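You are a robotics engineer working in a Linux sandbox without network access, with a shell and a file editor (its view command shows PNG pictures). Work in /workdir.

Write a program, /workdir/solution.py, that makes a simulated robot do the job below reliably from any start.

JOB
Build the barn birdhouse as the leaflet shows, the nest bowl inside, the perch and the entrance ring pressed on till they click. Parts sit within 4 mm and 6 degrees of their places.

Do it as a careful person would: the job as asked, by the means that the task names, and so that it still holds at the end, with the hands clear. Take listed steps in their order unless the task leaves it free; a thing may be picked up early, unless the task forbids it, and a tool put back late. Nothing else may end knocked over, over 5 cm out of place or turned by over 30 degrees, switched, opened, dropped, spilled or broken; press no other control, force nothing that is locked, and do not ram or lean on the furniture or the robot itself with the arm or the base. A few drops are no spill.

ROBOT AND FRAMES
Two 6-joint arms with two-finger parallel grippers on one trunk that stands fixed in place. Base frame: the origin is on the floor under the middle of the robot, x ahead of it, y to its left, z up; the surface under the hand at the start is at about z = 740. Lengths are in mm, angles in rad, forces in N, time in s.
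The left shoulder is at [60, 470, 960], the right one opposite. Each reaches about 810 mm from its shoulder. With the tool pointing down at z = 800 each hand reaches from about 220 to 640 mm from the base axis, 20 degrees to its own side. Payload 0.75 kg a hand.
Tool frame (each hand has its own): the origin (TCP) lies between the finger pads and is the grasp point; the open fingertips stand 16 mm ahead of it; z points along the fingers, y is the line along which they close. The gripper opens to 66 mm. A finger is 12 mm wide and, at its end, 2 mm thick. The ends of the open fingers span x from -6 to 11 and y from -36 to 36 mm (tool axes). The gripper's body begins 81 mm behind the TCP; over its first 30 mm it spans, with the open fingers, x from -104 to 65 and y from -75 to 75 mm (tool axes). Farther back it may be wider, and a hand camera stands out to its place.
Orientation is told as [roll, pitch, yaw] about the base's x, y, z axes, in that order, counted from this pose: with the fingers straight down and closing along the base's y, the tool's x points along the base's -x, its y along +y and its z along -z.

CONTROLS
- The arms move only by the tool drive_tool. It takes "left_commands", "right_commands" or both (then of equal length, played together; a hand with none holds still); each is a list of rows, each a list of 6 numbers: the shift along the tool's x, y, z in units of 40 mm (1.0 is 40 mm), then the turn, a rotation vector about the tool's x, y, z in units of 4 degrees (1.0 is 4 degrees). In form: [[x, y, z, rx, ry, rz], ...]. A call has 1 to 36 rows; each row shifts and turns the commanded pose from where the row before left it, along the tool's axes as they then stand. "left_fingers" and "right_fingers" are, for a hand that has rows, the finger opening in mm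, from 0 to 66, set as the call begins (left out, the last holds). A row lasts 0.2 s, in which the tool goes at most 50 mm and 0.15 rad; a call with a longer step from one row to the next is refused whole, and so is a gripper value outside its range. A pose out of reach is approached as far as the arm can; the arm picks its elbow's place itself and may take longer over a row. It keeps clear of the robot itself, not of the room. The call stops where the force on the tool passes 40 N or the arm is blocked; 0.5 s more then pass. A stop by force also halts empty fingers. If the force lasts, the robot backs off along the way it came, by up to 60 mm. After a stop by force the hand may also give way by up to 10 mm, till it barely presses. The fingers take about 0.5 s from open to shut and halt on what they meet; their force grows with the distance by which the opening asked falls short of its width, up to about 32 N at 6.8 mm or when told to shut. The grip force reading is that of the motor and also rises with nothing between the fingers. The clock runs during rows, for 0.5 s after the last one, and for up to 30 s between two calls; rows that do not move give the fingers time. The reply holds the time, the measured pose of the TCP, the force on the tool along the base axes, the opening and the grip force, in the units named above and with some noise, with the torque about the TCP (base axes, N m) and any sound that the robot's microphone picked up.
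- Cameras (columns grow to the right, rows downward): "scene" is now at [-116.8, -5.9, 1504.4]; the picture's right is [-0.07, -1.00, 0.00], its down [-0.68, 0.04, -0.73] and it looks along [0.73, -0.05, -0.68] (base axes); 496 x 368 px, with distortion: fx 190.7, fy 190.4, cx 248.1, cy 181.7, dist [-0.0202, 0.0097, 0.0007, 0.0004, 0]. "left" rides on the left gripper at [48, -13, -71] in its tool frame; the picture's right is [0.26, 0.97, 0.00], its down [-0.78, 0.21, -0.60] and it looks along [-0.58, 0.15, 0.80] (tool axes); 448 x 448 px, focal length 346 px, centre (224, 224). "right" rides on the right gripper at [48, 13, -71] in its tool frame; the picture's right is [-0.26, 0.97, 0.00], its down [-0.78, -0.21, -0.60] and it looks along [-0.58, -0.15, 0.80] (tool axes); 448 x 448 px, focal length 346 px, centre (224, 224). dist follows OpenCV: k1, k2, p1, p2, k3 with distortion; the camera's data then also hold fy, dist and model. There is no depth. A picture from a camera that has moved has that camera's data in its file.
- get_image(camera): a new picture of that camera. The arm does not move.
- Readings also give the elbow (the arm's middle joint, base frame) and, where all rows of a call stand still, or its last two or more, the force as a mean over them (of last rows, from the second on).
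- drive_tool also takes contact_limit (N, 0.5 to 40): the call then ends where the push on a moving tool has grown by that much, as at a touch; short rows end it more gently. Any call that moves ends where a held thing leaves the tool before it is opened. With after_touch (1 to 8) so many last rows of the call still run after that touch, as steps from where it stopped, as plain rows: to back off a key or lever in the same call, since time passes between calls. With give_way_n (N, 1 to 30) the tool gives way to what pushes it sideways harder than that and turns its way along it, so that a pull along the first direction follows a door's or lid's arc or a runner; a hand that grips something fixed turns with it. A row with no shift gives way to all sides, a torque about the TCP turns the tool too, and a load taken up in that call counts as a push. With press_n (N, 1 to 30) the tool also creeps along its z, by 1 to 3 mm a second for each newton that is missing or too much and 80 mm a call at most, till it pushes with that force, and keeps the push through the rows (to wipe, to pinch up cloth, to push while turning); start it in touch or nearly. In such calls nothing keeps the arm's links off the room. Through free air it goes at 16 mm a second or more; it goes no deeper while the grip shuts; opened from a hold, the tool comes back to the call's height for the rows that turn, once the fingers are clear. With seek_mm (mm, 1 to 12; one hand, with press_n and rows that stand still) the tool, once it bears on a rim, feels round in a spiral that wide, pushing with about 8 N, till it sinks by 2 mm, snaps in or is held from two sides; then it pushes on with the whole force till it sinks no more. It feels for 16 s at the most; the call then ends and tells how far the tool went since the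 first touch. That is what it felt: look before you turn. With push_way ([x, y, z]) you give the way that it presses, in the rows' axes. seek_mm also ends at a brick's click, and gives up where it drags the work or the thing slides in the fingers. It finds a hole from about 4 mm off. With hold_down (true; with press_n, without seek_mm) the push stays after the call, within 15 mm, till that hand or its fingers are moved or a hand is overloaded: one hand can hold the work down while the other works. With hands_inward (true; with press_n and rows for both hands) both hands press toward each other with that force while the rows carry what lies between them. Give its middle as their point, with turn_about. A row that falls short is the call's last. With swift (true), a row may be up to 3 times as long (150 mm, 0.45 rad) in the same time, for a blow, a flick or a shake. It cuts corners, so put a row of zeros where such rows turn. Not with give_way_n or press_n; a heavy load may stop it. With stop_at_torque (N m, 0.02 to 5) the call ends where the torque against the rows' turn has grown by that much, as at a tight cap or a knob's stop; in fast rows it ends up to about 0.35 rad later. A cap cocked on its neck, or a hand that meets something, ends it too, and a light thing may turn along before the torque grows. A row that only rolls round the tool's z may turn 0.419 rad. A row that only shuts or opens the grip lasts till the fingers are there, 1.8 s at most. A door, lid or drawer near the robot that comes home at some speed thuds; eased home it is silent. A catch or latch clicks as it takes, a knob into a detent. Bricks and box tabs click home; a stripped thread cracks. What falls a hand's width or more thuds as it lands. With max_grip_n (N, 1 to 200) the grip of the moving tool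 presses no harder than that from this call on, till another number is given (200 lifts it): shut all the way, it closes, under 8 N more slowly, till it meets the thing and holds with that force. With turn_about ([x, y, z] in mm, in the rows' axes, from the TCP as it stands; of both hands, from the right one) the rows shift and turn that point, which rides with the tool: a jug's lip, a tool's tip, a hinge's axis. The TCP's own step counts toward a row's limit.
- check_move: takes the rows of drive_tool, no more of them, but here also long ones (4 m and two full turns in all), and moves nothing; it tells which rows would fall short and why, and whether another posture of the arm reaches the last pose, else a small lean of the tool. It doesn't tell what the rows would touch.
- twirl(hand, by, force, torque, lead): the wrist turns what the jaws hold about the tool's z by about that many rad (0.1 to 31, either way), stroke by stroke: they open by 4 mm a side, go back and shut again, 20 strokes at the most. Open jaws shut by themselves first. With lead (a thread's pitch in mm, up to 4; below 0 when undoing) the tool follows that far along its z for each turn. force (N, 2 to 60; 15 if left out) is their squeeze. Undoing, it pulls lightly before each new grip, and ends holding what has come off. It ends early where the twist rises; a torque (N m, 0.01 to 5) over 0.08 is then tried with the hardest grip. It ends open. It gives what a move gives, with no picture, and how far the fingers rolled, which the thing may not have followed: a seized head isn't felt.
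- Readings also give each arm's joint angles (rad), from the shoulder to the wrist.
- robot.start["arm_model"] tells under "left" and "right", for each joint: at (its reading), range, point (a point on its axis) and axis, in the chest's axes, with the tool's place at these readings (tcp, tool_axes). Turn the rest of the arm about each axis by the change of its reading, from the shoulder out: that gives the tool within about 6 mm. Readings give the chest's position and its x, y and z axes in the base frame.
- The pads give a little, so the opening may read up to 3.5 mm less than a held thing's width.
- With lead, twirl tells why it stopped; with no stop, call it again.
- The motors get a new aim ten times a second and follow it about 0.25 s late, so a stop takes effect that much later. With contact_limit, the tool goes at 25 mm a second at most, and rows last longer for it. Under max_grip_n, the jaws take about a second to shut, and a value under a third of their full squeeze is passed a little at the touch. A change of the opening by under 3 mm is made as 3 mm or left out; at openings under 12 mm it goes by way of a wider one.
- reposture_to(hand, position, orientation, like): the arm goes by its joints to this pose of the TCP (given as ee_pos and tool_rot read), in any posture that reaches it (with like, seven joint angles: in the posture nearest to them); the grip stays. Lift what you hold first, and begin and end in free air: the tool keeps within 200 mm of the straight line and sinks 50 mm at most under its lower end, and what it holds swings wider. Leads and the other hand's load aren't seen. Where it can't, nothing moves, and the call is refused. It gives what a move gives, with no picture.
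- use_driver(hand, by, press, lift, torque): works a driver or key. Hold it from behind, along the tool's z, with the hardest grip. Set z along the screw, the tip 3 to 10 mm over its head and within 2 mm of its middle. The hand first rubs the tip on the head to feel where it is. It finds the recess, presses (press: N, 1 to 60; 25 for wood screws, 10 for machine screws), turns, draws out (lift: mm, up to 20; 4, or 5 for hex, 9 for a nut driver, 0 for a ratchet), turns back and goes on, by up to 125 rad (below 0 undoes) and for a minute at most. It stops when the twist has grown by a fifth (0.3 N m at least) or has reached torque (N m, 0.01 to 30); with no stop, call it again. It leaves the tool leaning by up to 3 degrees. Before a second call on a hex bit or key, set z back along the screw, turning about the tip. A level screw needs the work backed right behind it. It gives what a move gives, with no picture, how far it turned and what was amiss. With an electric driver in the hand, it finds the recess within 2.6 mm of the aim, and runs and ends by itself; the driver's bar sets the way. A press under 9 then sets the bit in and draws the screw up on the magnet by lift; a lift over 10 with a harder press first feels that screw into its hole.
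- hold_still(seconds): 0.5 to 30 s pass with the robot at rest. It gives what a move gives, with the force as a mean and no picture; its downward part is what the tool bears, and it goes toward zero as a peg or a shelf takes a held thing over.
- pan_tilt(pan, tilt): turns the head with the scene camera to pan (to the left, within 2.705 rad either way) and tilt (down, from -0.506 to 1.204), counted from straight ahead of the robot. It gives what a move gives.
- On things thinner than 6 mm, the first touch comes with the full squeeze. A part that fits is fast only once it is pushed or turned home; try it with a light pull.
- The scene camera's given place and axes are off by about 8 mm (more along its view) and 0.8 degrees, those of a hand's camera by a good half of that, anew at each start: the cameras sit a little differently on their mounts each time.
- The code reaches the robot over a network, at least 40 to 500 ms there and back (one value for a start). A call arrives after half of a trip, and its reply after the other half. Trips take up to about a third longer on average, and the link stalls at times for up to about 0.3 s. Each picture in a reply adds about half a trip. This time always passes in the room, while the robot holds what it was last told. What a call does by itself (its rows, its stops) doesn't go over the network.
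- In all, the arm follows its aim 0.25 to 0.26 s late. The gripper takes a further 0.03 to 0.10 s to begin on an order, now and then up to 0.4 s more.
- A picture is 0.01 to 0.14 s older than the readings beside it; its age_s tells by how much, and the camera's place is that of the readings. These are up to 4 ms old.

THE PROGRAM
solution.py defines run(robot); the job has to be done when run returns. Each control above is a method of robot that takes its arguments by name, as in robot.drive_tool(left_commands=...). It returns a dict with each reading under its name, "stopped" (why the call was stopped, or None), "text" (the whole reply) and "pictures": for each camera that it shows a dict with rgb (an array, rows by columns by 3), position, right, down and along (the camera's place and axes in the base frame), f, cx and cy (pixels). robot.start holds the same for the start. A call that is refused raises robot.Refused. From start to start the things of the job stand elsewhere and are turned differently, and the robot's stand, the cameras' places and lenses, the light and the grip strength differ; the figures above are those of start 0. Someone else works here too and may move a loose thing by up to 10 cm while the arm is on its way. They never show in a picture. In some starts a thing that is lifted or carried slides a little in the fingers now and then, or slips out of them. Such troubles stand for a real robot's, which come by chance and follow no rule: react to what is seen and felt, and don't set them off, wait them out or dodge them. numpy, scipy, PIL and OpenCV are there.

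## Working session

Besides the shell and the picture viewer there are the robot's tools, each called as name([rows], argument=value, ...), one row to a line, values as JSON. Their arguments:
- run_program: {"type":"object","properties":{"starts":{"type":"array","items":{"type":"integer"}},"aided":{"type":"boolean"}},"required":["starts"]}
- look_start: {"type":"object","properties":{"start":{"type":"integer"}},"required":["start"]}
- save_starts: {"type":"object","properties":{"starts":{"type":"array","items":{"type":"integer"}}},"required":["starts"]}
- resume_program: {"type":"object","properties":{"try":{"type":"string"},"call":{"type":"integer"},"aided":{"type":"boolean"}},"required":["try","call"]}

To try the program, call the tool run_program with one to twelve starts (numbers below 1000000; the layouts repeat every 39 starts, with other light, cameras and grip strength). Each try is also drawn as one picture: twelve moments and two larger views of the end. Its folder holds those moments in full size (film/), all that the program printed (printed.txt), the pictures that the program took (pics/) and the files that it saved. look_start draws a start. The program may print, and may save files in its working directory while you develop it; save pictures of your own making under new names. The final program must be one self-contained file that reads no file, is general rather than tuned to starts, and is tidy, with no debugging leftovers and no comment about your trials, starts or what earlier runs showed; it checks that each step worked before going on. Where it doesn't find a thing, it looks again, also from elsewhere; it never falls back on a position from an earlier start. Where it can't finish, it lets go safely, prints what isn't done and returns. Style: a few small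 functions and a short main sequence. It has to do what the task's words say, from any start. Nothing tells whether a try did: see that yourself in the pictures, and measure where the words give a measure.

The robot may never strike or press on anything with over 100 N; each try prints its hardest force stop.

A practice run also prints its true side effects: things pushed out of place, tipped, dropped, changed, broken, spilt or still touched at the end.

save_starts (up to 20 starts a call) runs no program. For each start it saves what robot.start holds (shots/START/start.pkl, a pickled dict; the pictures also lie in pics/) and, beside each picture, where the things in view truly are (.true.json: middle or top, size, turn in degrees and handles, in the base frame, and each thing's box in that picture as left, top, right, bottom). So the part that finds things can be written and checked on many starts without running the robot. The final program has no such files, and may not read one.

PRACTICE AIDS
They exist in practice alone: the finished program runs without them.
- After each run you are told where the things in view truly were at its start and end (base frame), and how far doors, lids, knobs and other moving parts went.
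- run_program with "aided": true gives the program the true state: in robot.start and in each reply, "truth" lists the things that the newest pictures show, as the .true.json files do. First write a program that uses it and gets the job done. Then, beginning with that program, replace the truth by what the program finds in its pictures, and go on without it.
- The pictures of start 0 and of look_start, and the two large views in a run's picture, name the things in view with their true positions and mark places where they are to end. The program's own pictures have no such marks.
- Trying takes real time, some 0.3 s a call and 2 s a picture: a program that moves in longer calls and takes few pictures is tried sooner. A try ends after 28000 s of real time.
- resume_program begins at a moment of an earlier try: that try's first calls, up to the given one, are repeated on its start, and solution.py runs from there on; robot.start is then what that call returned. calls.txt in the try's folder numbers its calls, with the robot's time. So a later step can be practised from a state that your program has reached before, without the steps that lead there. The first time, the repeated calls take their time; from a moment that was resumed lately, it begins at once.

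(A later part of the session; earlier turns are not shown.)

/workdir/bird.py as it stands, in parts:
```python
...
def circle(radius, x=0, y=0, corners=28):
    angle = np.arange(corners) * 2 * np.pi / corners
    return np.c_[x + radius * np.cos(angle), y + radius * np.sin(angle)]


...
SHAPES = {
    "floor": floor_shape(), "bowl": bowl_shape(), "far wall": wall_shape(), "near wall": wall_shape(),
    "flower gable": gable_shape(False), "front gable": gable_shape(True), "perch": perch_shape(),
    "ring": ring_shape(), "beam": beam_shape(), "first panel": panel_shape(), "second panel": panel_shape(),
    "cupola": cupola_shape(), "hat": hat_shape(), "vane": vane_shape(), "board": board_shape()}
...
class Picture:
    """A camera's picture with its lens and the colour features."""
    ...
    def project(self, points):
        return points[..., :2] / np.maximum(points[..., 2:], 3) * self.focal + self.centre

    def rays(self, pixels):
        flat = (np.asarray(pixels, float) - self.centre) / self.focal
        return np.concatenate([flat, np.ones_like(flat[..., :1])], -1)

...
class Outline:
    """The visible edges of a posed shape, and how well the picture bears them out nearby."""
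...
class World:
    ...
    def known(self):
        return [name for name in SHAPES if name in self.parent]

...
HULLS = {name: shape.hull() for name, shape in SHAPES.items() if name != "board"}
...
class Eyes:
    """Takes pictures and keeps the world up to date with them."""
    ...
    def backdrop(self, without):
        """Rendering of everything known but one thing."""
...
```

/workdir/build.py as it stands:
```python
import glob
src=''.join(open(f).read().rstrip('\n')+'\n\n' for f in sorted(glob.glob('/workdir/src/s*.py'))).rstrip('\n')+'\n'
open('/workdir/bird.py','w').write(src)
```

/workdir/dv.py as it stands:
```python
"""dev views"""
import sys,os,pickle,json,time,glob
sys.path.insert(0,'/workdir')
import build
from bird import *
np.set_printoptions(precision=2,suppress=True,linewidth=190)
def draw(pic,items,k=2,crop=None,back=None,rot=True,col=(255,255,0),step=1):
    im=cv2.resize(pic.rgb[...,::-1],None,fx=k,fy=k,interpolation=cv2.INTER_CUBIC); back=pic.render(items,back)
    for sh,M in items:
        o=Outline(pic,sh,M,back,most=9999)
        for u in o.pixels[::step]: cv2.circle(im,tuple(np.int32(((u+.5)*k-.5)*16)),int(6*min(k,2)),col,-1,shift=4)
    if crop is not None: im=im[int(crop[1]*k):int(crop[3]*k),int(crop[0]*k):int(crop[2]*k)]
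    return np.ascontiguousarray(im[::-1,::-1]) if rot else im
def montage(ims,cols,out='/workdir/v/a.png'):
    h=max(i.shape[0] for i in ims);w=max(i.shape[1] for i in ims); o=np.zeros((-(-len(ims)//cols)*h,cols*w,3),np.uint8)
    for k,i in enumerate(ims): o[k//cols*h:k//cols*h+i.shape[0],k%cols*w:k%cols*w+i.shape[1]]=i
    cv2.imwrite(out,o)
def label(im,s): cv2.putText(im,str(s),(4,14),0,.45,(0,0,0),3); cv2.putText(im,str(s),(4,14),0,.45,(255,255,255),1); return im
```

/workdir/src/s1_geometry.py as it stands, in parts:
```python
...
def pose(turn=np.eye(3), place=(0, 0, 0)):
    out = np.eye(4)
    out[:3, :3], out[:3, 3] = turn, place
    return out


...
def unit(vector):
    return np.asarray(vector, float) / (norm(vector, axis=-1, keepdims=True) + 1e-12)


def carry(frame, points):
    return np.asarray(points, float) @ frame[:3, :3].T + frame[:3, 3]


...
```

run_program(starts=[0,3,5,21])

```text
start 0: the program ran to its end; ended at 210 s after 59 calls; force stops 0; side effects: none; picture: runs/010_start0/film.png
truly, at the start (base frame, mm): birdhouse floor middle [460.0, -33.0, 759.0], turned -103.0 degrees; nest bowl middle [372.0, -174.0, 763.0], turned 97.0 degrees; front gable middle [575.0, 160.0, 820.0], turned -90.0 degrees; flower gable middle [580.0, 305.0, 820.0], turned -90.0 degrees; window wall middle [480.0, 302.0, 804.0], turned -90.0 degrees; roof panel middle [580.0, -275.0, 783.0], turned -170.0 degrees; window wall middle [480.0, 158.0, 804.0], turned -90.0 degrees; roof panel middle [510.0, -275.0, 783.0], turned -170.0 degrees; ridge beam middle [334.0, 244.0, 765.0], turned -87.0 degrees; wooden cupola middle [340.0, 365.0, 763.0], turned -139.0 degrees; cupola roof middle [284.0, 101.0, 758.0], turned 177.0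 degrees; rooster vane middle [425.0, -222.0, 772.0], turned -90.0 degrees; entrance ring middle [313.0, -350.0, 752.0], turned 109.0 degrees; wooden perch middle [385.0, -387.0, 752.0], turned -8.0 degrees; birdhouse project board middle [450.0, -20.0, 749.0], turned -90.0 degrees
truly, at the end (base frame, mm): birdhouse floor middle [460.0, -33.0, 759.0], turned -103.0 degrees; nest bowl middle [372.0, -174.0, 763.0], turned 97.0 degrees; front gable middle [575.0, 160.0, 820.0], turned -90.0 degrees; flower gable middle [580.0, 305.0, 820.0], turned -90.0 degrees; window wall middle [480.0, 302.0, 804.0], turned -90.0 degrees; roof panel middle [580.0, -275.0, 783.0], turned -170.0 degrees; window wall middle [480.0, 158.0, 804.0], turned -90.0 degrees; roof panel middle [510.0, -275.0, 783.0], turned -170.0 degrees; ridge beam middle [334.0, 244.0, 765.0], turned -87.0 degrees; wooden cupola middle [340.0, 365.0, 763.0], turned -139.0 degrees; cupola roof middle [284.0, 101.0, 758.0], turned 177.0 degrees; rooster vane middle [425.0, -222.0, 772.0], turned -90.0 degrees; entrance ring middle [313.0, -350.0, 752.0], turned 109.0 degrees; wooden perch middle [385.0, -387.0, 752.0], turned -8.0 degrees; birdhouse leaflet middle [745.0, -21.0, 873.0], turned -88.0 degrees; birdhouse project board middle [450.0, -20.0, 749.0], turned -90.0 degrees

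start 3: the program ran to its end; ended at 184 s after 47 calls; force stops 0; side effects: none; picture: runs/010_start3/film.png
truly, at the start (base frame, mm): birdhouse floor middle [394.0, -40.0, 759.0], turned -171.0 degrees; nest bowl middle [648.0, -60.0, 763.0], turned -109.0 degrees; front gable middle [625.0, 160.0, 820.0], turned -90.0 degrees; flower gable middle [630.0, 305.0, 820.0], turned -90.0 degrees; window wall middle [530.0, 302.0, 804.0], turned -90.0 degrees; roof panel middle [630.0, -275.0, 783.0], turned -22.0 degrees; window wall middle [530.0, 158.0, 804.0], turned -90.0 degrees; roof panel middle [560.0, -275.0, 783.0], turned -22.0 degrees; ridge beam middle [438.0, 161.0, 765.0], turned 22.0 degrees; cupola roof middle [422.0, 281.0, 758.0], turned -93.0 degrees; rooster vane middle [475.0, -221.0, 772.0], turned -90.0 degrees; entrance ring middle [481.0, -305.0, 752.0], turned -138.0 degrees; birdhouse project board middle [500.0, -20.0, 749.0], turned -90.0 degrees
truly, at the end (base frame, mm): birdhouse floor middle [394.0, -40.0, 759.0], turned -171.0 degrees; nest bowl middle [648.0, -60.0, 763.0], turned -109.0 degrees; front gable middle [625.0, 160.0, 820.0], turned -90.0 degrees; flower gable middle [630.0, 305.0, 820.0], turned -90.0 degrees; window wall middle [530.0, 302.0, 804.0], turned -90.0 degrees; roof panel middle [630.0, -275.0, 783.0], turned -22.0 degrees; window wall middle [530.0, 158.0, 804.0], turned -90.0 degrees; roof panel middle [560.0, -275.0, 783.0], turned -22.0 degrees; ridge beam middle [438.0, 161.0, 765.0], turned 22.0 degrees; cupola roof middle [422.0, 281.0, 758.0], turned -93.0 degrees; rooster vane middle [475.0, -221.0, 772.0], turned -90.0 degrees; entrance ring middle [481.0,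 -305.0, 752.0], turned -138.0 degrees; birdhouse project board middle [500.0, -20.0, 749.0], turned -90.0 degrees

start 5: the program ran to its end; ended at 146 s after 39 calls; force stops 0; side effects: none; picture: runs/010_start5/film.png
truly, at the start (base frame, mm): birdhouse floor middle [567.0, -1.0, 759.0], turned -96.0 degrees; nest bowl middle [407.0, -118.0, 763.0], turned -98.0 degrees; front gable middle [620.0, 208.0, 820.0], turned -89.0 degrees; flower gable middle [622.0, 353.0, 820.0], turned -89.0 degrees; window wall middle [522.0, 348.0, 804.0], turned -89.0 degrees; roof panel middle [635.0, -226.0, 783.0], turned -175.0 degrees; window wall middle [525.0, 204.0, 804.0], turned -89.0 degrees; roof panel middle [565.0, -228.0, 783.0], turned -175.0 degrees; ridge beam middle [446.0, 205.0, 765.0], turned 137.0 degrees; wooden cupola middle [373.0, 384.0, 763.0], turned -115.0 degrees; cupola roof middle [328.0, -64.0, 758.0], turned -103.0 degrees; rooster vane middle [478.0, -176.0, 772.0], turned -89.0 degrees; entrance ring middle [329.0, -132.0, 751.0], turned -160.0 degrees; wooden perch middle [535.0, -312.0, 752.0], turned 80.0 degrees; birdhouse project board middle [499.0, 26.0, 749.0], turned -89.0 degrees
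truly, at the end (base frame, mm): birdhouse floor middle [567.0, -1.0, 759.0], turned -96.0 degrees; nest bowl middle [407.0, -118.0, 763.0], turned -98.0 degrees; front gable middle [620.0, 208.0, 820.0], turned -89.0 degrees; flower gable middle [622.0, 353.0, 820.0], turned -89.0 degrees; window wall middle [522.0, 348.0, 804.0], turned -89.0 degrees; roof panel middle [635.0, -226.0, 783.0], turned -175.0 degrees; window wall middle [525.0, 204.0, 804.0], turned -89.0 degrees; roof panel middle [565.0, -228.0, 783.0], turned -175.0 degrees; ridge beam middle [446.0, 205.0, 765.0], turned 137.0 degrees; wooden cupola middle [373.0, 384.0, 763.0], turned -115.0 degrees; cupola roof middle [328.0, -64.0, 758.0], turned -103.0 degrees; rooster vane middle [478.0, -176.0, 772.0], turned -89.0 degrees; entrance ring middle [329.0, -132.0, 751.0], turned -160.0 degrees; wooden perch middle [535.0, -312.0, 752.0], turned 80.0 degrees; birdhouse project board middle [499.0, 26.0, 749.0], turned -89.0 degrees; birdhouse leaflet middle [831.0, 73.0, 873.0], turned -101.0 degrees

start 21: the program ran to its end; ended at 162 s after 45 calls; force stops 0; side effects: none; picture: runs/010_start21/film.png
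truly, at the start (base frame, mm): birdhouse floor middle [563.0, -175.0, 759.0], turned -108.0 degrees; nest bowl middle [457.0, -7.0, 763.0], turned 94.0 degrees; front gable middle [625.0, 60.0, 820.0], turned -90.0 degrees; flower gable middle [630.0, 205.0, 820.0], turned -90.0 degrees; window wall middle [530.0, 202.0, 804.0], turned -90.0 degrees; roof panel middle [630.0, -375.0, 783.0], turned -179.0 degrees; window wall middle [530.0, 58.0, 804.0], turned -90.0 degrees; roof panel middle [560.0, -375.0, 783.0], turned -179.0 degrees; ridge beam middle [297.0, 140.0, 747.0], turned -177.0 degrees; wooden cupola middle [578.0, 294.0, 761.0], turned -3.0 degrees; cupola roof middle [322.0, 17.0, 757.0], turned -27.0 degrees; rooster vane middle [475.0, -321.0, 772.0], turned -90.0 degrees; entrance ring middle [422.0, -370.0, 752.0], turned -94.0 degrees; wooden perch middle [511.0, -492.0, 752.0], turned 169.0 degrees; birdhouse project board middle [500.0, -120.0, 749.0], turned -90.0 degrees
truly, at the end (base frame, mm): birdhouse floor middle [563.0, -175.0, 759.0], turned -108.0 degrees; nest bowl middle [457.0, -7.0, 763.0], turned 94.0 degrees; front gable middle [625.0, 60.0, 820.0], turned -90.0 degrees; flower gable middle [630.0, 205.0, 820.0], turned -90.0 degrees; window wall middle [530.0, 202.0, 804.0], turned -90.0 degrees; roof panel middle [630.0, -375.0, 783.0], turned -179.0 degrees; window wall middle [530.0, 58.0, 804.0], turned -90.0 degrees; roof panel middle [560.0, -375.0, 783.0], turned -179.0 degrees; ridge beam middle [297.0, 140.0, 747.0], turned -177.0 degrees; wooden cupola middle [578.0, 294.0, 761.0], turned -3.0 degrees; cupola roof middle [322.0, 17.0, 757.0], turned -27.0 degrees; rooster vane middle [475.0, -321.0, 772.0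], turned -90.0 degrees; entrance ring middle [422.0, -370.0, 752.0], turned -94.0 degrees; wooden perch middle [511.0, -492.0, 752.0], turned 169.0 degrees; birdhouse project board middle [500.0, -120.0, 749.0], turned -90.0 degrees; birdhouse leaflet middle [795.0, -120.0, 873.0], turned -90.0 degrees
```

```bash
cd /workdir; cat runs/010_start0/log.txt | cut -c1-150; for s in 3 5 21; do echo; grep -v " ok q" runs/010_start$s/log.txt | cut -c1-150; done
```

```text
[4 9s]     s spot board: [462. -31. 746.] yaw -1 (0.2s)
[4 9s]     s spot floor: [476. -51. 772.] yaw -103 (0.8s)
[6 15s]     l floor: ok q0.70 n319 s1.8 d18.3/2.2
[6 15s]     l front gable: ok q0.64 n184 s2.3 d3.2/0.3
[9 30s]     l floor: ok q0.66 n350 s1.4 d11.7/1.4
[9 30s]     l first panel: ok q0.74 n122 s1.9 d3.6/1.1
[9 30s]     l vane: ok q0.63 n164 s1.2 d0.8/1.1
[11 36s]     l floor: ok q0.75 n348 s0.6 d0.7/0.0
[11 36s]     l near wall: ok q0.46 n160 s1.2 d1.2/0.4
[11 36s]     l vane: ok q0.58 n154 s1.1 d0.5/0.2
[14 48s]     l floor: ok q0.75 n344 s0.7 d0.2/0.1
[14 48s]     l near wall: ok q0.51 n330 s0.6 d0.3/0.2
[14 48s]     l front gable: ok q0.51 n346 s0.9 d0.3/0.1
[17 60s]     l floor: ok q0.58 n321 s1.1 d0.5/0.1
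[17 60s]     l near wall: ok q0.59 n112 s1.9 d0.6/0.3
[17 60s]     l front gable: ok q0.63 n37 s0.9 d0.5/0.1
[17 60s]     l vane: ok q0.54 n160 s1.9 d0.7/0.2
[20 72s]     r floor: ok q0.56 n351 s1.5 d10.6/1.2
[20 72s]     r first panel: ok q0.67 n153 s1.6 d1.7/0.2
[20 72s]     r vane: ok q0.44 n144 s1.2 d0.5/0.1
[23 86s]     r floor: ok q0.70 n328 s2.0 d6.5/0.8
[25 93s]     r floor: ok q0.62 n323 s1.4 d2.8/0.2
[28 105s]     r floor: ok q0.69 n324 s2.2 d0.5/0.1
[30 109s]     r floor: ok q0.67 n333 s1.1 d0.2/0.0
[32 113s]     r floor: ok q0.68 n301 s2.3 d0.5/0.1
[32 113s]     r vane: ok q0.44 n145 s1.5 d0.3/0.1
[32 113s]     r spot hat: [288.  99. 745.] yaw 176 (0.3s)
[35 124s]     l far wall: ok q0.56 n220 s1.7 d1.9/0.1
[35 124s]     l spot beam: [343. 234. 747.] yaw 92 (1.1s)
[35 124s]     l spot cupola: [349. 361. 746.] yaw 40 (0.2s)
[38 137s]     r first panel: ok q0.68 n239 s2.7 d1.2/0.4
[38 137s]     r second panel: ok q0.57 n32 s1.9 d1.8/0.5
[38 137s]     r vane: ok q0.41 n153 s1.2 d0.4/0.1
[38 137s]     r spot ring: [ 313. -353.  752.] yaw -7 (0.1s)
[38 137s]     r spot perch: [ 385. -391.  752.] yaw 74 (0.5s)
[40 142s]     r floor: ok q0.62 n324 s1.2 d0.3/0.0
[40 142s]     r first panel: ok q0.65 n195 s1.7 d0.3/0.2
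[40 142s]     r second panel: ok q0.75 n163 s1.2 d0.7/0.1
[40 142s]     r vane: ok q0.43 n163 s1.0 d0.2/0.1
[43 153s]     l far wall: ok q0.51 n269 s0.9 d0.2/0.1
[43 153s]     l near wall: ok q0.46 n299 s2.4 d0.5/0.2
[43 153s]     l beam: NO q0.24 n270 s1.3 d1.1/0.1
[43 153s]     l hat: ok q0.39 n221 s1.4 d0.4/0.3
[46 165s]     r floor: ok q0.60 n335 s2.1 d0.3/0.1
[46 165s]     r perch: ok q0.34 n70 s0.7 d0.2/0.3
[46 165s]     r ring: ok q0.67 n278 s1.6 d0.4/0.1
[46 165s]     r first panel: ok q0.60 n258 s1.0 d0.2/0.1
[46 165s]     r vane: ok q0.46 n156 s1.1 d0.2/0.1
[49 178s]     l far wall: ok q0.46 n200 s1.5 d0.4/0.1
[49 178s]     l flower gable: ok q0.75 n234 s0.4 d0.3/0.1
[49 178s]     l cupola: ok q0.41 n141 s2.7 d2.0/1.3
[51 181s]     l cupola: ok q0.63 n117 s1.4 d0.2/0.2
[54 191s]     r perch: ok q0.61 n52 s0.6 d0.1/0.3
[54 191s]     r ring: ok q0.61 n271 s1.0 d0.2/0.1
[56 196s]     r perch: ok q0.48 n21 s1.6 d0.4/0.2
[56 196s]     r ring: NO q0.00 n0 s0.0 d0.0/0.0
[56 196s]     r first panel: ok q0.59 n169 s0.9 d0.2/0.0
[59 210s]     l far wall: ok q0.35 n305 s2.5 d0.4/0.1
[59 210s]     l near wall: NO q0.24 n148 s1.9 d0.4/0.1
[59 210s]     l flower gable: ok q0.67 n201 s2.0 d0.2/0.3
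[59 210s]     l front gable: ok q0.67 n249 s0.8 d0.1/0.1
[59 210s] == checkpoint 
[59 210s] left [-11.89  -2.95  -1.92   0.82 -39.03 -30.72] [0.42 0.21 1.82 0.   0.   0.  ] [0.38 0.86 0.73 0.2  0.2  7.64]
[59 210s] right [-11.53  -5.45   1.8   -3.06  14.04 -14.54] [-2.63  2.07  9.04 -0.   -0.01 -0.  ] [0.49 1.13 0.95 0.33 0.28 6.79]
[59 210s] floor [473.59 -40.66 772.08]
[59 210s] far wall [488.02 296.66 761.05]
[59 210s] near wall [486.14 152.61 759.23]
[59 210s] flower gable [588.34 298.62 760.64]
[59 210s] front gable [586.37 153.55 760.26]
[59 210s] perch [ 384.07 -391.47  752.25]
[59 210s] ring [ 312.62 -353.82  751.85]
[59 210s] beam [342.8  233.57 746.38]
[59 210s] first panel [ 510.58 -281.24  782.9 ]
[59 210s] second panel [ 580.35 -282.32  783.25]
[59 210s] cupola [348.56 360.81 747.46]
[59 210s] hat [289.02  98.91 744.24]
[59 210s] vane [ 426.55 -225.36  758.35]
[59 210s] board [454.06 -24.48 746.35]

[4 9s]     s spot board: [521.  -9. 746.] yaw -1 (0.3s)
[4 9s]     s spot floor: [415. -43. 772.] yaw -172 (0.7s)
[18 72s]     l front gable: NO q0.09 n182 s0.7 d0.2/0.3
[18 72s]     l second panel: NO q0.00 n0 s0.0 d0.0/0.0
[29 117s]     r flower gable: NO q0.00 n0 s0.0 d0.0/0.0
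[36 141s]     l spot beam: [438. 162. 750.] yaw 22 (0.9s)
[36 141s]     l spot hat: [421. 282. 746.] yaw 87 (0.3s)
[39 154s]     r second panel: NO q0.00 n6 s0.0 d0.0/0.0
[39 154s]     r spot ring: [ 481. -304.  752.] yaw 1 (0.2s)
[41 159s]     r spot bowl: [647. -55. 748.] yaw -2 (0.2s)
[41 159s]     r spot perch: [ 607. -371.  752.] yaw -139 (0.5s)
[47 184s]     r first panel: NO q0.00 n0 s0.0 d0.0/0.0
[47 184s]     r spot cupola: [ 282. -369.  740.] yaw 2 (0.3s)
[47 184s] == checkpoint 
[47 184s] left [  8.07   6.01  -8.49 -19.62  18.24   1.26] [-5.52  1.67  2.99 -0.   -0.   -0.  ] [0.42 1.2  1.05 0.25 0.3  7.58]
[47 184s] right [  4.82   1.64   0.75 -14.89  -0.98 -19.98] [ 2.6   5.   -6.56 -0.    0.    0.  ] [0.51 0.97 0.73 0.24 0.27 7.57]
[47 184s] floor [395.43 -50.17 771.57]
[47 184s] bowl [647.02 -55.68 747.65]
[47 184s] far wall [528.94 303.09 758.77]
[47 184s] near wall [529.82 159.3  758.31]
[47 184s] flower gable [629.99 307.73 757.86]
[47 184s] front gable [631.24 167.04 757.09]
[47 184s] perch [ 607.01 -371.72  751.86]
[47 184s] ring [ 480.11 -304.9   751.76]
[47 184s] beam [437.51 161.22 749.84]
[47 184s] first panel [ 559.23 -273.1   782.38]
[47 184s] second panel [ 630.11 -274.6   782.07]
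[47 184s] cupola [ 282.38 -368.71  739.83]
[47 184s] hat [420.59 281.67 746.69]
[47 184s] vane [ 474.68 -219.4   758.42]
[47 184s] board [499.7  -17.17 745.81]

[4 9s]     s spot board: [503.  36. 746.] yaw 1 (0.3s)
[4 9s]     s spot floor: [579.   5. 772.] yaw -96 (0.9s)
[24 92s]     r floor: NO q0.26 n333 s4.9 d12.9/0.9
[24 92s]     r spot floor: [583.  -3. 772.] yaw -96 (1.0s)
[27 105s]     r vane: NO q0.28 n112 s1.6 d0.4/0.1
[29 113s]     r front gable: NO q0.27 n28 s0.3 d0.1/0.0
[32 124s]     l spot beam: [445. 211. 749.] yaw 138 (1.2s)
[32 124s]     l spot hat: [332. -61. 746.] yaw 77 (0.3s)
[32 124s]     l spot ring: [ 331. -129.  751.] yaw -4 (0.2s)
[34 129s]     l beam: NO q0.09 n330 s2.0 d0.6/0.1
[34 129s]     l spot cupola: [371. 389. 746.] yaw 66 (0.3s)
[37 141s]     r second panel: NO q0.00 n0 s0.0 d0.0/0.0
[37 141s]     r spot perch: [ 538. -306.  752.] yaw -16 (0.5s)
[39 145s]     r spot bowl: [ 410. -111.  746.] yaw -6 (0.2s)
[39 145s] == checkpoint 
[39 145s] left [-10.88   8.68  -5.96  65.04  11.14 -25.52] [-2.36  2.62 -6.44  0.01 -0.    0.01] [0.68 1.12 1.28 0.21 0.17 7.11]
[39 145s] right [  0.58  -1.68   1.45  35.06 -43.93 -40.32] [ 3.03  4.07 11.6   0.    0.   -0.  ] [0.69 0.98 1.15 0.22 0.21 6.68]
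[39 145s] floor [579.58   5.47 771.47]
[39 145s] bowl [ 410.1  -111.43  746.46]
[39 145s] far wall [521.31 355.38 758.05]
[39 145s] near wall [524.88 211.9  758.2 ]
[39 145s] flower gable [620.65 362.19 757.86]
[39 145s] front gable [624.8  217.84 757.46]
[39 145s] perch [ 540.2  -305.    752.14]
[39 145s] ring [ 332.44 -127.68  751.04]
[39 145s] beam [445.71 211.56 749.37]
[39 145s] first panel [ 569.42 -220.15  782.92]
[39 145s] second panel [ 639.52 -217.83  782.21]
[39 145s] cupola [371.45 389.36 745.84]
[39 145s] hat [333.4  -59.48 746.09]
[39 145s] vane [ 482.49 -169.14  758.66]
[39 145s] board [501.07  33.2  745.79]

[4 9s]     s spot board: [ 520. -116.  746.] yaw -0 (0.2s)
[4 9s]     s spot floor: [ 585. -178.  772.] yaw -108 (0.7s)
[18 60s]     r spot hat: [328.  18. 744.] yaw 153 (0.5s)
[21 75s]     l spot beam: [290. 142. 747.] yaw 25 (1.0s)
[24 90s]     r spot ring: [ 424. -370.  753.] yaw -1 (0.2s)
[24 90s]     r spot perch: [ 512. -492.  752.] yaw 76 (0.7s)
[29 106s]     l beam: NO q0.31 n335 s1.6 d1.3/0.3
[35 130s]     l spot cupola: [579. 292. 743.] yaw -3 (0.4s)
[37 134s]     l beam: NO q0.32 n298 s1.7 d2.2/0.5
[40 143s]     r perch: NO q0.19 n34 s0.7 d0.2/0.1
[40 143s]     r first panel: NO q0.51 n18 s0.7 d0.1/0.1
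[40 143s]     r second panel: NO q0.00 n0 s0.0 d0.0/0.0
[42 148s]     r vane: NO q0.24 n57 s0.4 d0.1/0.0
[45 162s] == checkpoint 
[45 162s] left [ 10.19  -8.9   -0.01  -9.96  -0.89 -17.95] [-2.91  1.14 -5.79  0.    0.    0.  ] [2.27 3.53 4.03 2.39 2.09 8.06]
[45 162s] right [ 1.32  0.97 -5.01 -2.96  2.48 24.61] [-2.77  5.43  2.   -0.   -0.01  0.01] [1.52 0.87 0.6  0.24 0.22 6.81]
[45 162s] floor [ 573.28 -177.21  772.4 ]
[45 162s] far wall [530.75 204.89 757.66]
[45 162s] near wall [531.6   60.63 758.57]
[45 162s] flower gable [631.37 207.8  758.27]
[45 162s] front gable [631.84  62.29 758.31]
[45 162s] perch [ 513.01 -491.44  751.84]
[45 162s] ring [ 423.49 -369.34  752.55]
[45 162s] beam [287.07 141.74 746.86]
[45 162s] first panel [ 561.64 -374.27  782.99]
[45 162s] second panel [ 631.89 -374.2   782.99]
[45 162s] cupola [579.16 292.79 741.48]
[45 162s] hat [325.4   18.83 745.34]
[45 162s] vane [ 476.31 -319.11  759.28]
[45 162s] board [ 501.6  -117.42  746.03]
```

```bash
cd /workdir && cat > lk.py <<'E'
"""lk.py run n[@name or @x0,y0,x1,y1] ... : overlays"""
from dv import *
def load(run,n):
    f=glob.glob(f'/workdir/runs/{run}/look_{int(n):04d}.pkl')[0]; r=pickle.load(open(f,'rb'))
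    e=Eyes.__new__(Eyes); e.picture=Picture(r['data'],r['cast']); e.eye=r['camera']+' eye'; e.world=r['after']; e.cast={r['camera']:r['cast']}; r['eyes']=e
    return r
def show(r,k=1,name=None,crop=None,plain=False,which='after',size=440):
    e=r['eyes']; e.world=w=r[which]; pic=e.picture
    if name:
        M=[f[1] for f in r['fits'] if f[0]==name]; M=M[-1] if M else w.pose(name,e.eye)
        u=pic.project(carry(M,HULLS[name])).clip(0,448); c=(u.min(0)+u.max(0))/2; h=min(224,max((u.max(0)-u.min(0)).max()/2+10,20)); c=c.clip(h,448-h); crop=(*(c-h),*(c+h))
    if crop is not None: k=size/max(crop[2]-crop[0],crop[3]-crop[1])
    im=cv2.resize(pic.rgb[...,::-1],None,fx=k,fy=k,interpolation=cv2.INTER_CUBIC)
    fits={f[0]:f for f in r['fits']}
    for n in [] if plain else w.known():
        if n=='board': continue
        M=fits[n][1] if n in fits else w.pose(n,e.eye); col=(255,255,0) if n in fits and fits[n][2] else (255,0,255) if n in fits else (255,128,0)
        for u in Outline(pic,SHAPES[n],M,e.backdrop(n),most=9999).pixels: cv2.circle(im,tuple(np.int32(((u+.5)*k-.5)*16)),int(5*min(k,2.5)),col,-1,shift=4)
    if crop is not None: im=im[int(crop[1]*k):int(crop[3]*k),int(crop[0]*k):int(crop[2]*k)]
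    return label(np.ascontiguousarray(im if r['camera']=='scene' else im[::-1,::-1]),f"{r['n']} {r['camera']}")
if __name__=='__main__':
    run=sys.argv[1]; ims=[]; cols=3
    for a in sys.argv[2:]:
        if '_start' in a: run=a; continue
        if a.startswith('c='): cols=int(a[2:]); continue
        plain=a.endswith('!'); a=a.rstrip('!'); n,_,c=a.partition('@'); r=load(run,n)
        ims.append(show(r,plain=plain,name=c.replace('_',' ') if c and ',' not in c else None,crop=[float(v) for v in c.split(',')] if ',' in c else None))
    montage(ims,min(cols,len(ims)))
E
python lk.py 010_start0 38 43 43@beam 010_start3 47 010_start21 29 29@beam
```

```text
(no output)
```

View /workdir/v/a.png

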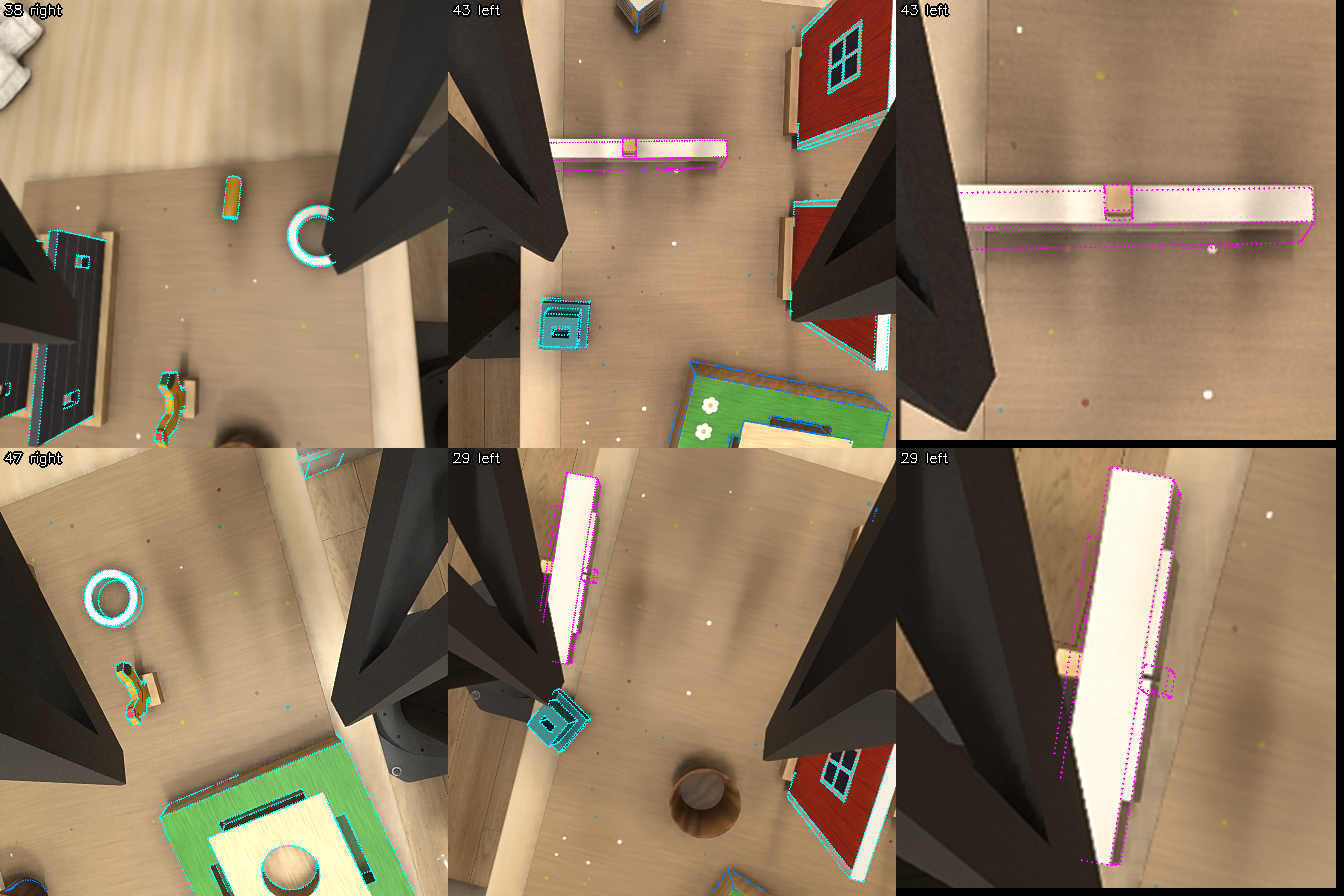

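```bash
cd /workdir && cat > st.py <<'E'
from lk import *
import collections
def normals(e,near):
    pic=e.picture; uv=np.stack(np.meshgrid(np.arange(448),np.arange(448)),-1); Pn=pic.rays(uv)/np.maximum(near,1e-5)[...,None]
    n=unit(np.cross(np.gradient(Pn,axis=0),np.gradient(Pn,axis=1)))
    return n@e.world.pose(e.eye)[2,:3]
D=collections.defaultdict(list); names=list(PAINTS)
for run in sys.argv[1:]:
  for f in sorted(glob.glob(f'runs/{run}/look_*.pkl')):
    r=load(run,f[-8:-4]); e=r['eyes']
    if r['camera']=='scene': continue
    near,paints=e.backdrop(None); up=normals(e,near)
    for n in [x[0] for x in r['fits'] if x[2]]+['board',r['camera']]:
        own=near>e.backdrop(n)[0]
        for p in np.unique(paints[own]).astype(int):
            for tag,m in (('top',up>.8),('side',np.abs(up)<.4)):
                mm=cv2.erode(np.uint8(own&(paints==p)&m),np.ones((3,3) if n!='board' else (7,7)))>0
                if mm.sum()>25: D[names[p],n.split()[-1] if n not in HANDS else 'hand',tag].append(np.median(e.picture.tint[mm],0))
    D['cast',run,''].append(r['cast'])
for k in sorted(D): v=np.array(D[k]); print(k,len(v),np.median(v,0),v.std(0))
E
python st.py 010_start0 010_start3 010_start5 010_start21
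```

```text
('black', 'hand', 'side') 64 [ 3.72  0.11 -0.15] [0.2  0.02 0.04]
('black', 'hand', 'top') 5 [ 4.01  0.08 -0.08] [0.22 0.01 0.01]
('board', 'board', 'top') 67 [ 4.88  0.21 -0.28] [0.07 0.01 0.01]
('brown', 'bowl', 'side') 2 [ 3.9   0.4  -0.51] [0.04 0.   0.  ]
('brown', 'bowl', 'top') 2 [ 4.35  0.2  -0.17] [0.16 0.04 0.04]
('cast', '010_start0', '') 21 [ 0.06 -0.01  0.04] [0.04 0.01 0.01]
('cast', '010_start21', '') 16 [ 0.06 -0.    0.01] [0.05 0.   0.  ]
('cast', '010_start3', '') 16 [ 0.09 -0.02  0.02] [0.06 0.01 0.01]
('cast', '010_start5', '') 14 [ 0.01 -0.01  0.01] [0.01 0.   0.01]
('deep', 'hat', 'side') 6 [ 3.59 -1.06  0.01] [0.24 0.21 0.01]
('green', 'floor', 'top') 47 [ 4.7  -0.49 -0.74] [0.08 0.04 0.07]
('navy', 'panel', 'side') 44 [ 3.88  0.09 -0.06] [0.1  0.02 0.04]
('navy', 'panel', 'top') 40 [4.41 0.03 0.01] [0.18 0.01 0.02]
('navy', 'wall', 'side') 12 [3.66 0.13 0.07] [0.3  0.06 0.14]
('red', 'gable', 'side') 13 [ 4.23  1.16 -0.43] [0.07 0.13 0.06]
('red', 'wall', 'side') 21 [ 4.15  1.15 -0.42] [0.11 0.16 0.06]
('shade', 'floor', 'side') 45 [ 4.01  0.2  -0.46] [0.15 0.04 0.06]
('shade', 'floor', 'top') 39 [ 4.27 -0.26 -0.45] [0.17 0.06 0.1 ]
('teal', 'hat', 'side') 9 [ 4.1  -0.64 -0.05] [0.13 0.12 0.02]
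('teal', 'hat', 'top') 9 [ 4.79 -0.67  0.  ] [0.09 0.12 0.01]
('white', 'beam', 'side') 4 [ 4.67  0.14 -0.2 ] [0.34 0.04 0.05]
('white', 'beam', 'top') 5 [ 5.38  0.06 -0.11] [0.03 0.01 0.01]
('white', 'cupola', 'side') 7 [ 4.73  0.15 -0.2 ] [0.11 0.02 0.03]
('white', 'cupola', 'top') 7 [ 5.34  0.07 -0.13] [0.2  0.03 0.03]
('white', 'gable', 'side') 11 [ 4.98  0.13 -0.19] [0.1  0.01 0.03]
('white', 'gable', 'top') 9 [ 5.36  0.07 -0.11] [0.36 0.04 0.04]
('white', 'ring', 'side') 12 [ 4.61  0.13 -0.19] [0.16 0.02 0.03]
('white', 'ring', 'top') 13 [ 5.4   0.05 -0.1 ] [0.07 0.02 0.03]
('white', 'wall', 'side') 21 [ 4.89  0.14 -0.21] [0.08 0.03 0.03]
('white', 'wall', 'top') 18 [ 5.42  0.03 -0.08] [0.41 0.04 0.04]
('wood', 'beam', 'side') 3 [ 4.71  0.25 -0.37] [0.14 0.04 0.08]
('wood', 'beam', 'top') 5 [ 5.13  0.21 -0.33] [0.23 0.02 0.05]
('wood', 'board', 'side') 25 [ 4.39  0.29 -0.44] [0.21 0.03 0.04]
('wood', 'board', 'top') 9 [ 5.08  0.21 -0.35] [0.08 0.01 0.01]
('wood', 'cupola', 'side') 1 [ 4.72  0.22 -0.37] [0. 0. 0.]
('wood', 'cupola', 'top') 6 [ 5.16  0.2  -0.35] [0.07 0.04 0.01]
('wood', 'floor', 'side') 47 [ 4.41  0.28 -0.45] [0.12 0.02 0.03]
('wood', 'floor', 'top') 47 [ 5.3   0.16 -0.3 ] [0.05 0.05 0.02]
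('wood', 'gable', 'side') 6 [ 4.59  0.28 -0.39] [0.21 0.04 0.03]
('wood', 'gable', 'top') 5 [ 4.89  0.21 -0.36] [0.07 0.   0.01]
('yellow', 'perch', 'side') 2 [ 4.32  0.35 -0.96] [0.09 0.   0.01]
('yellow', 'perch', 'top') 10 [ 4.88  0.31 -1.15] [0.1  0.01 0.1 ]
('yellow', 'vane', 'side') 27 [ 4.43  0.39 -1.13] [0.13 0.01 0.15]
('yellow', 'vane', 'top') 22 [ 4.88  0.31 -1.06] [0.17 0.18 0.19]
```

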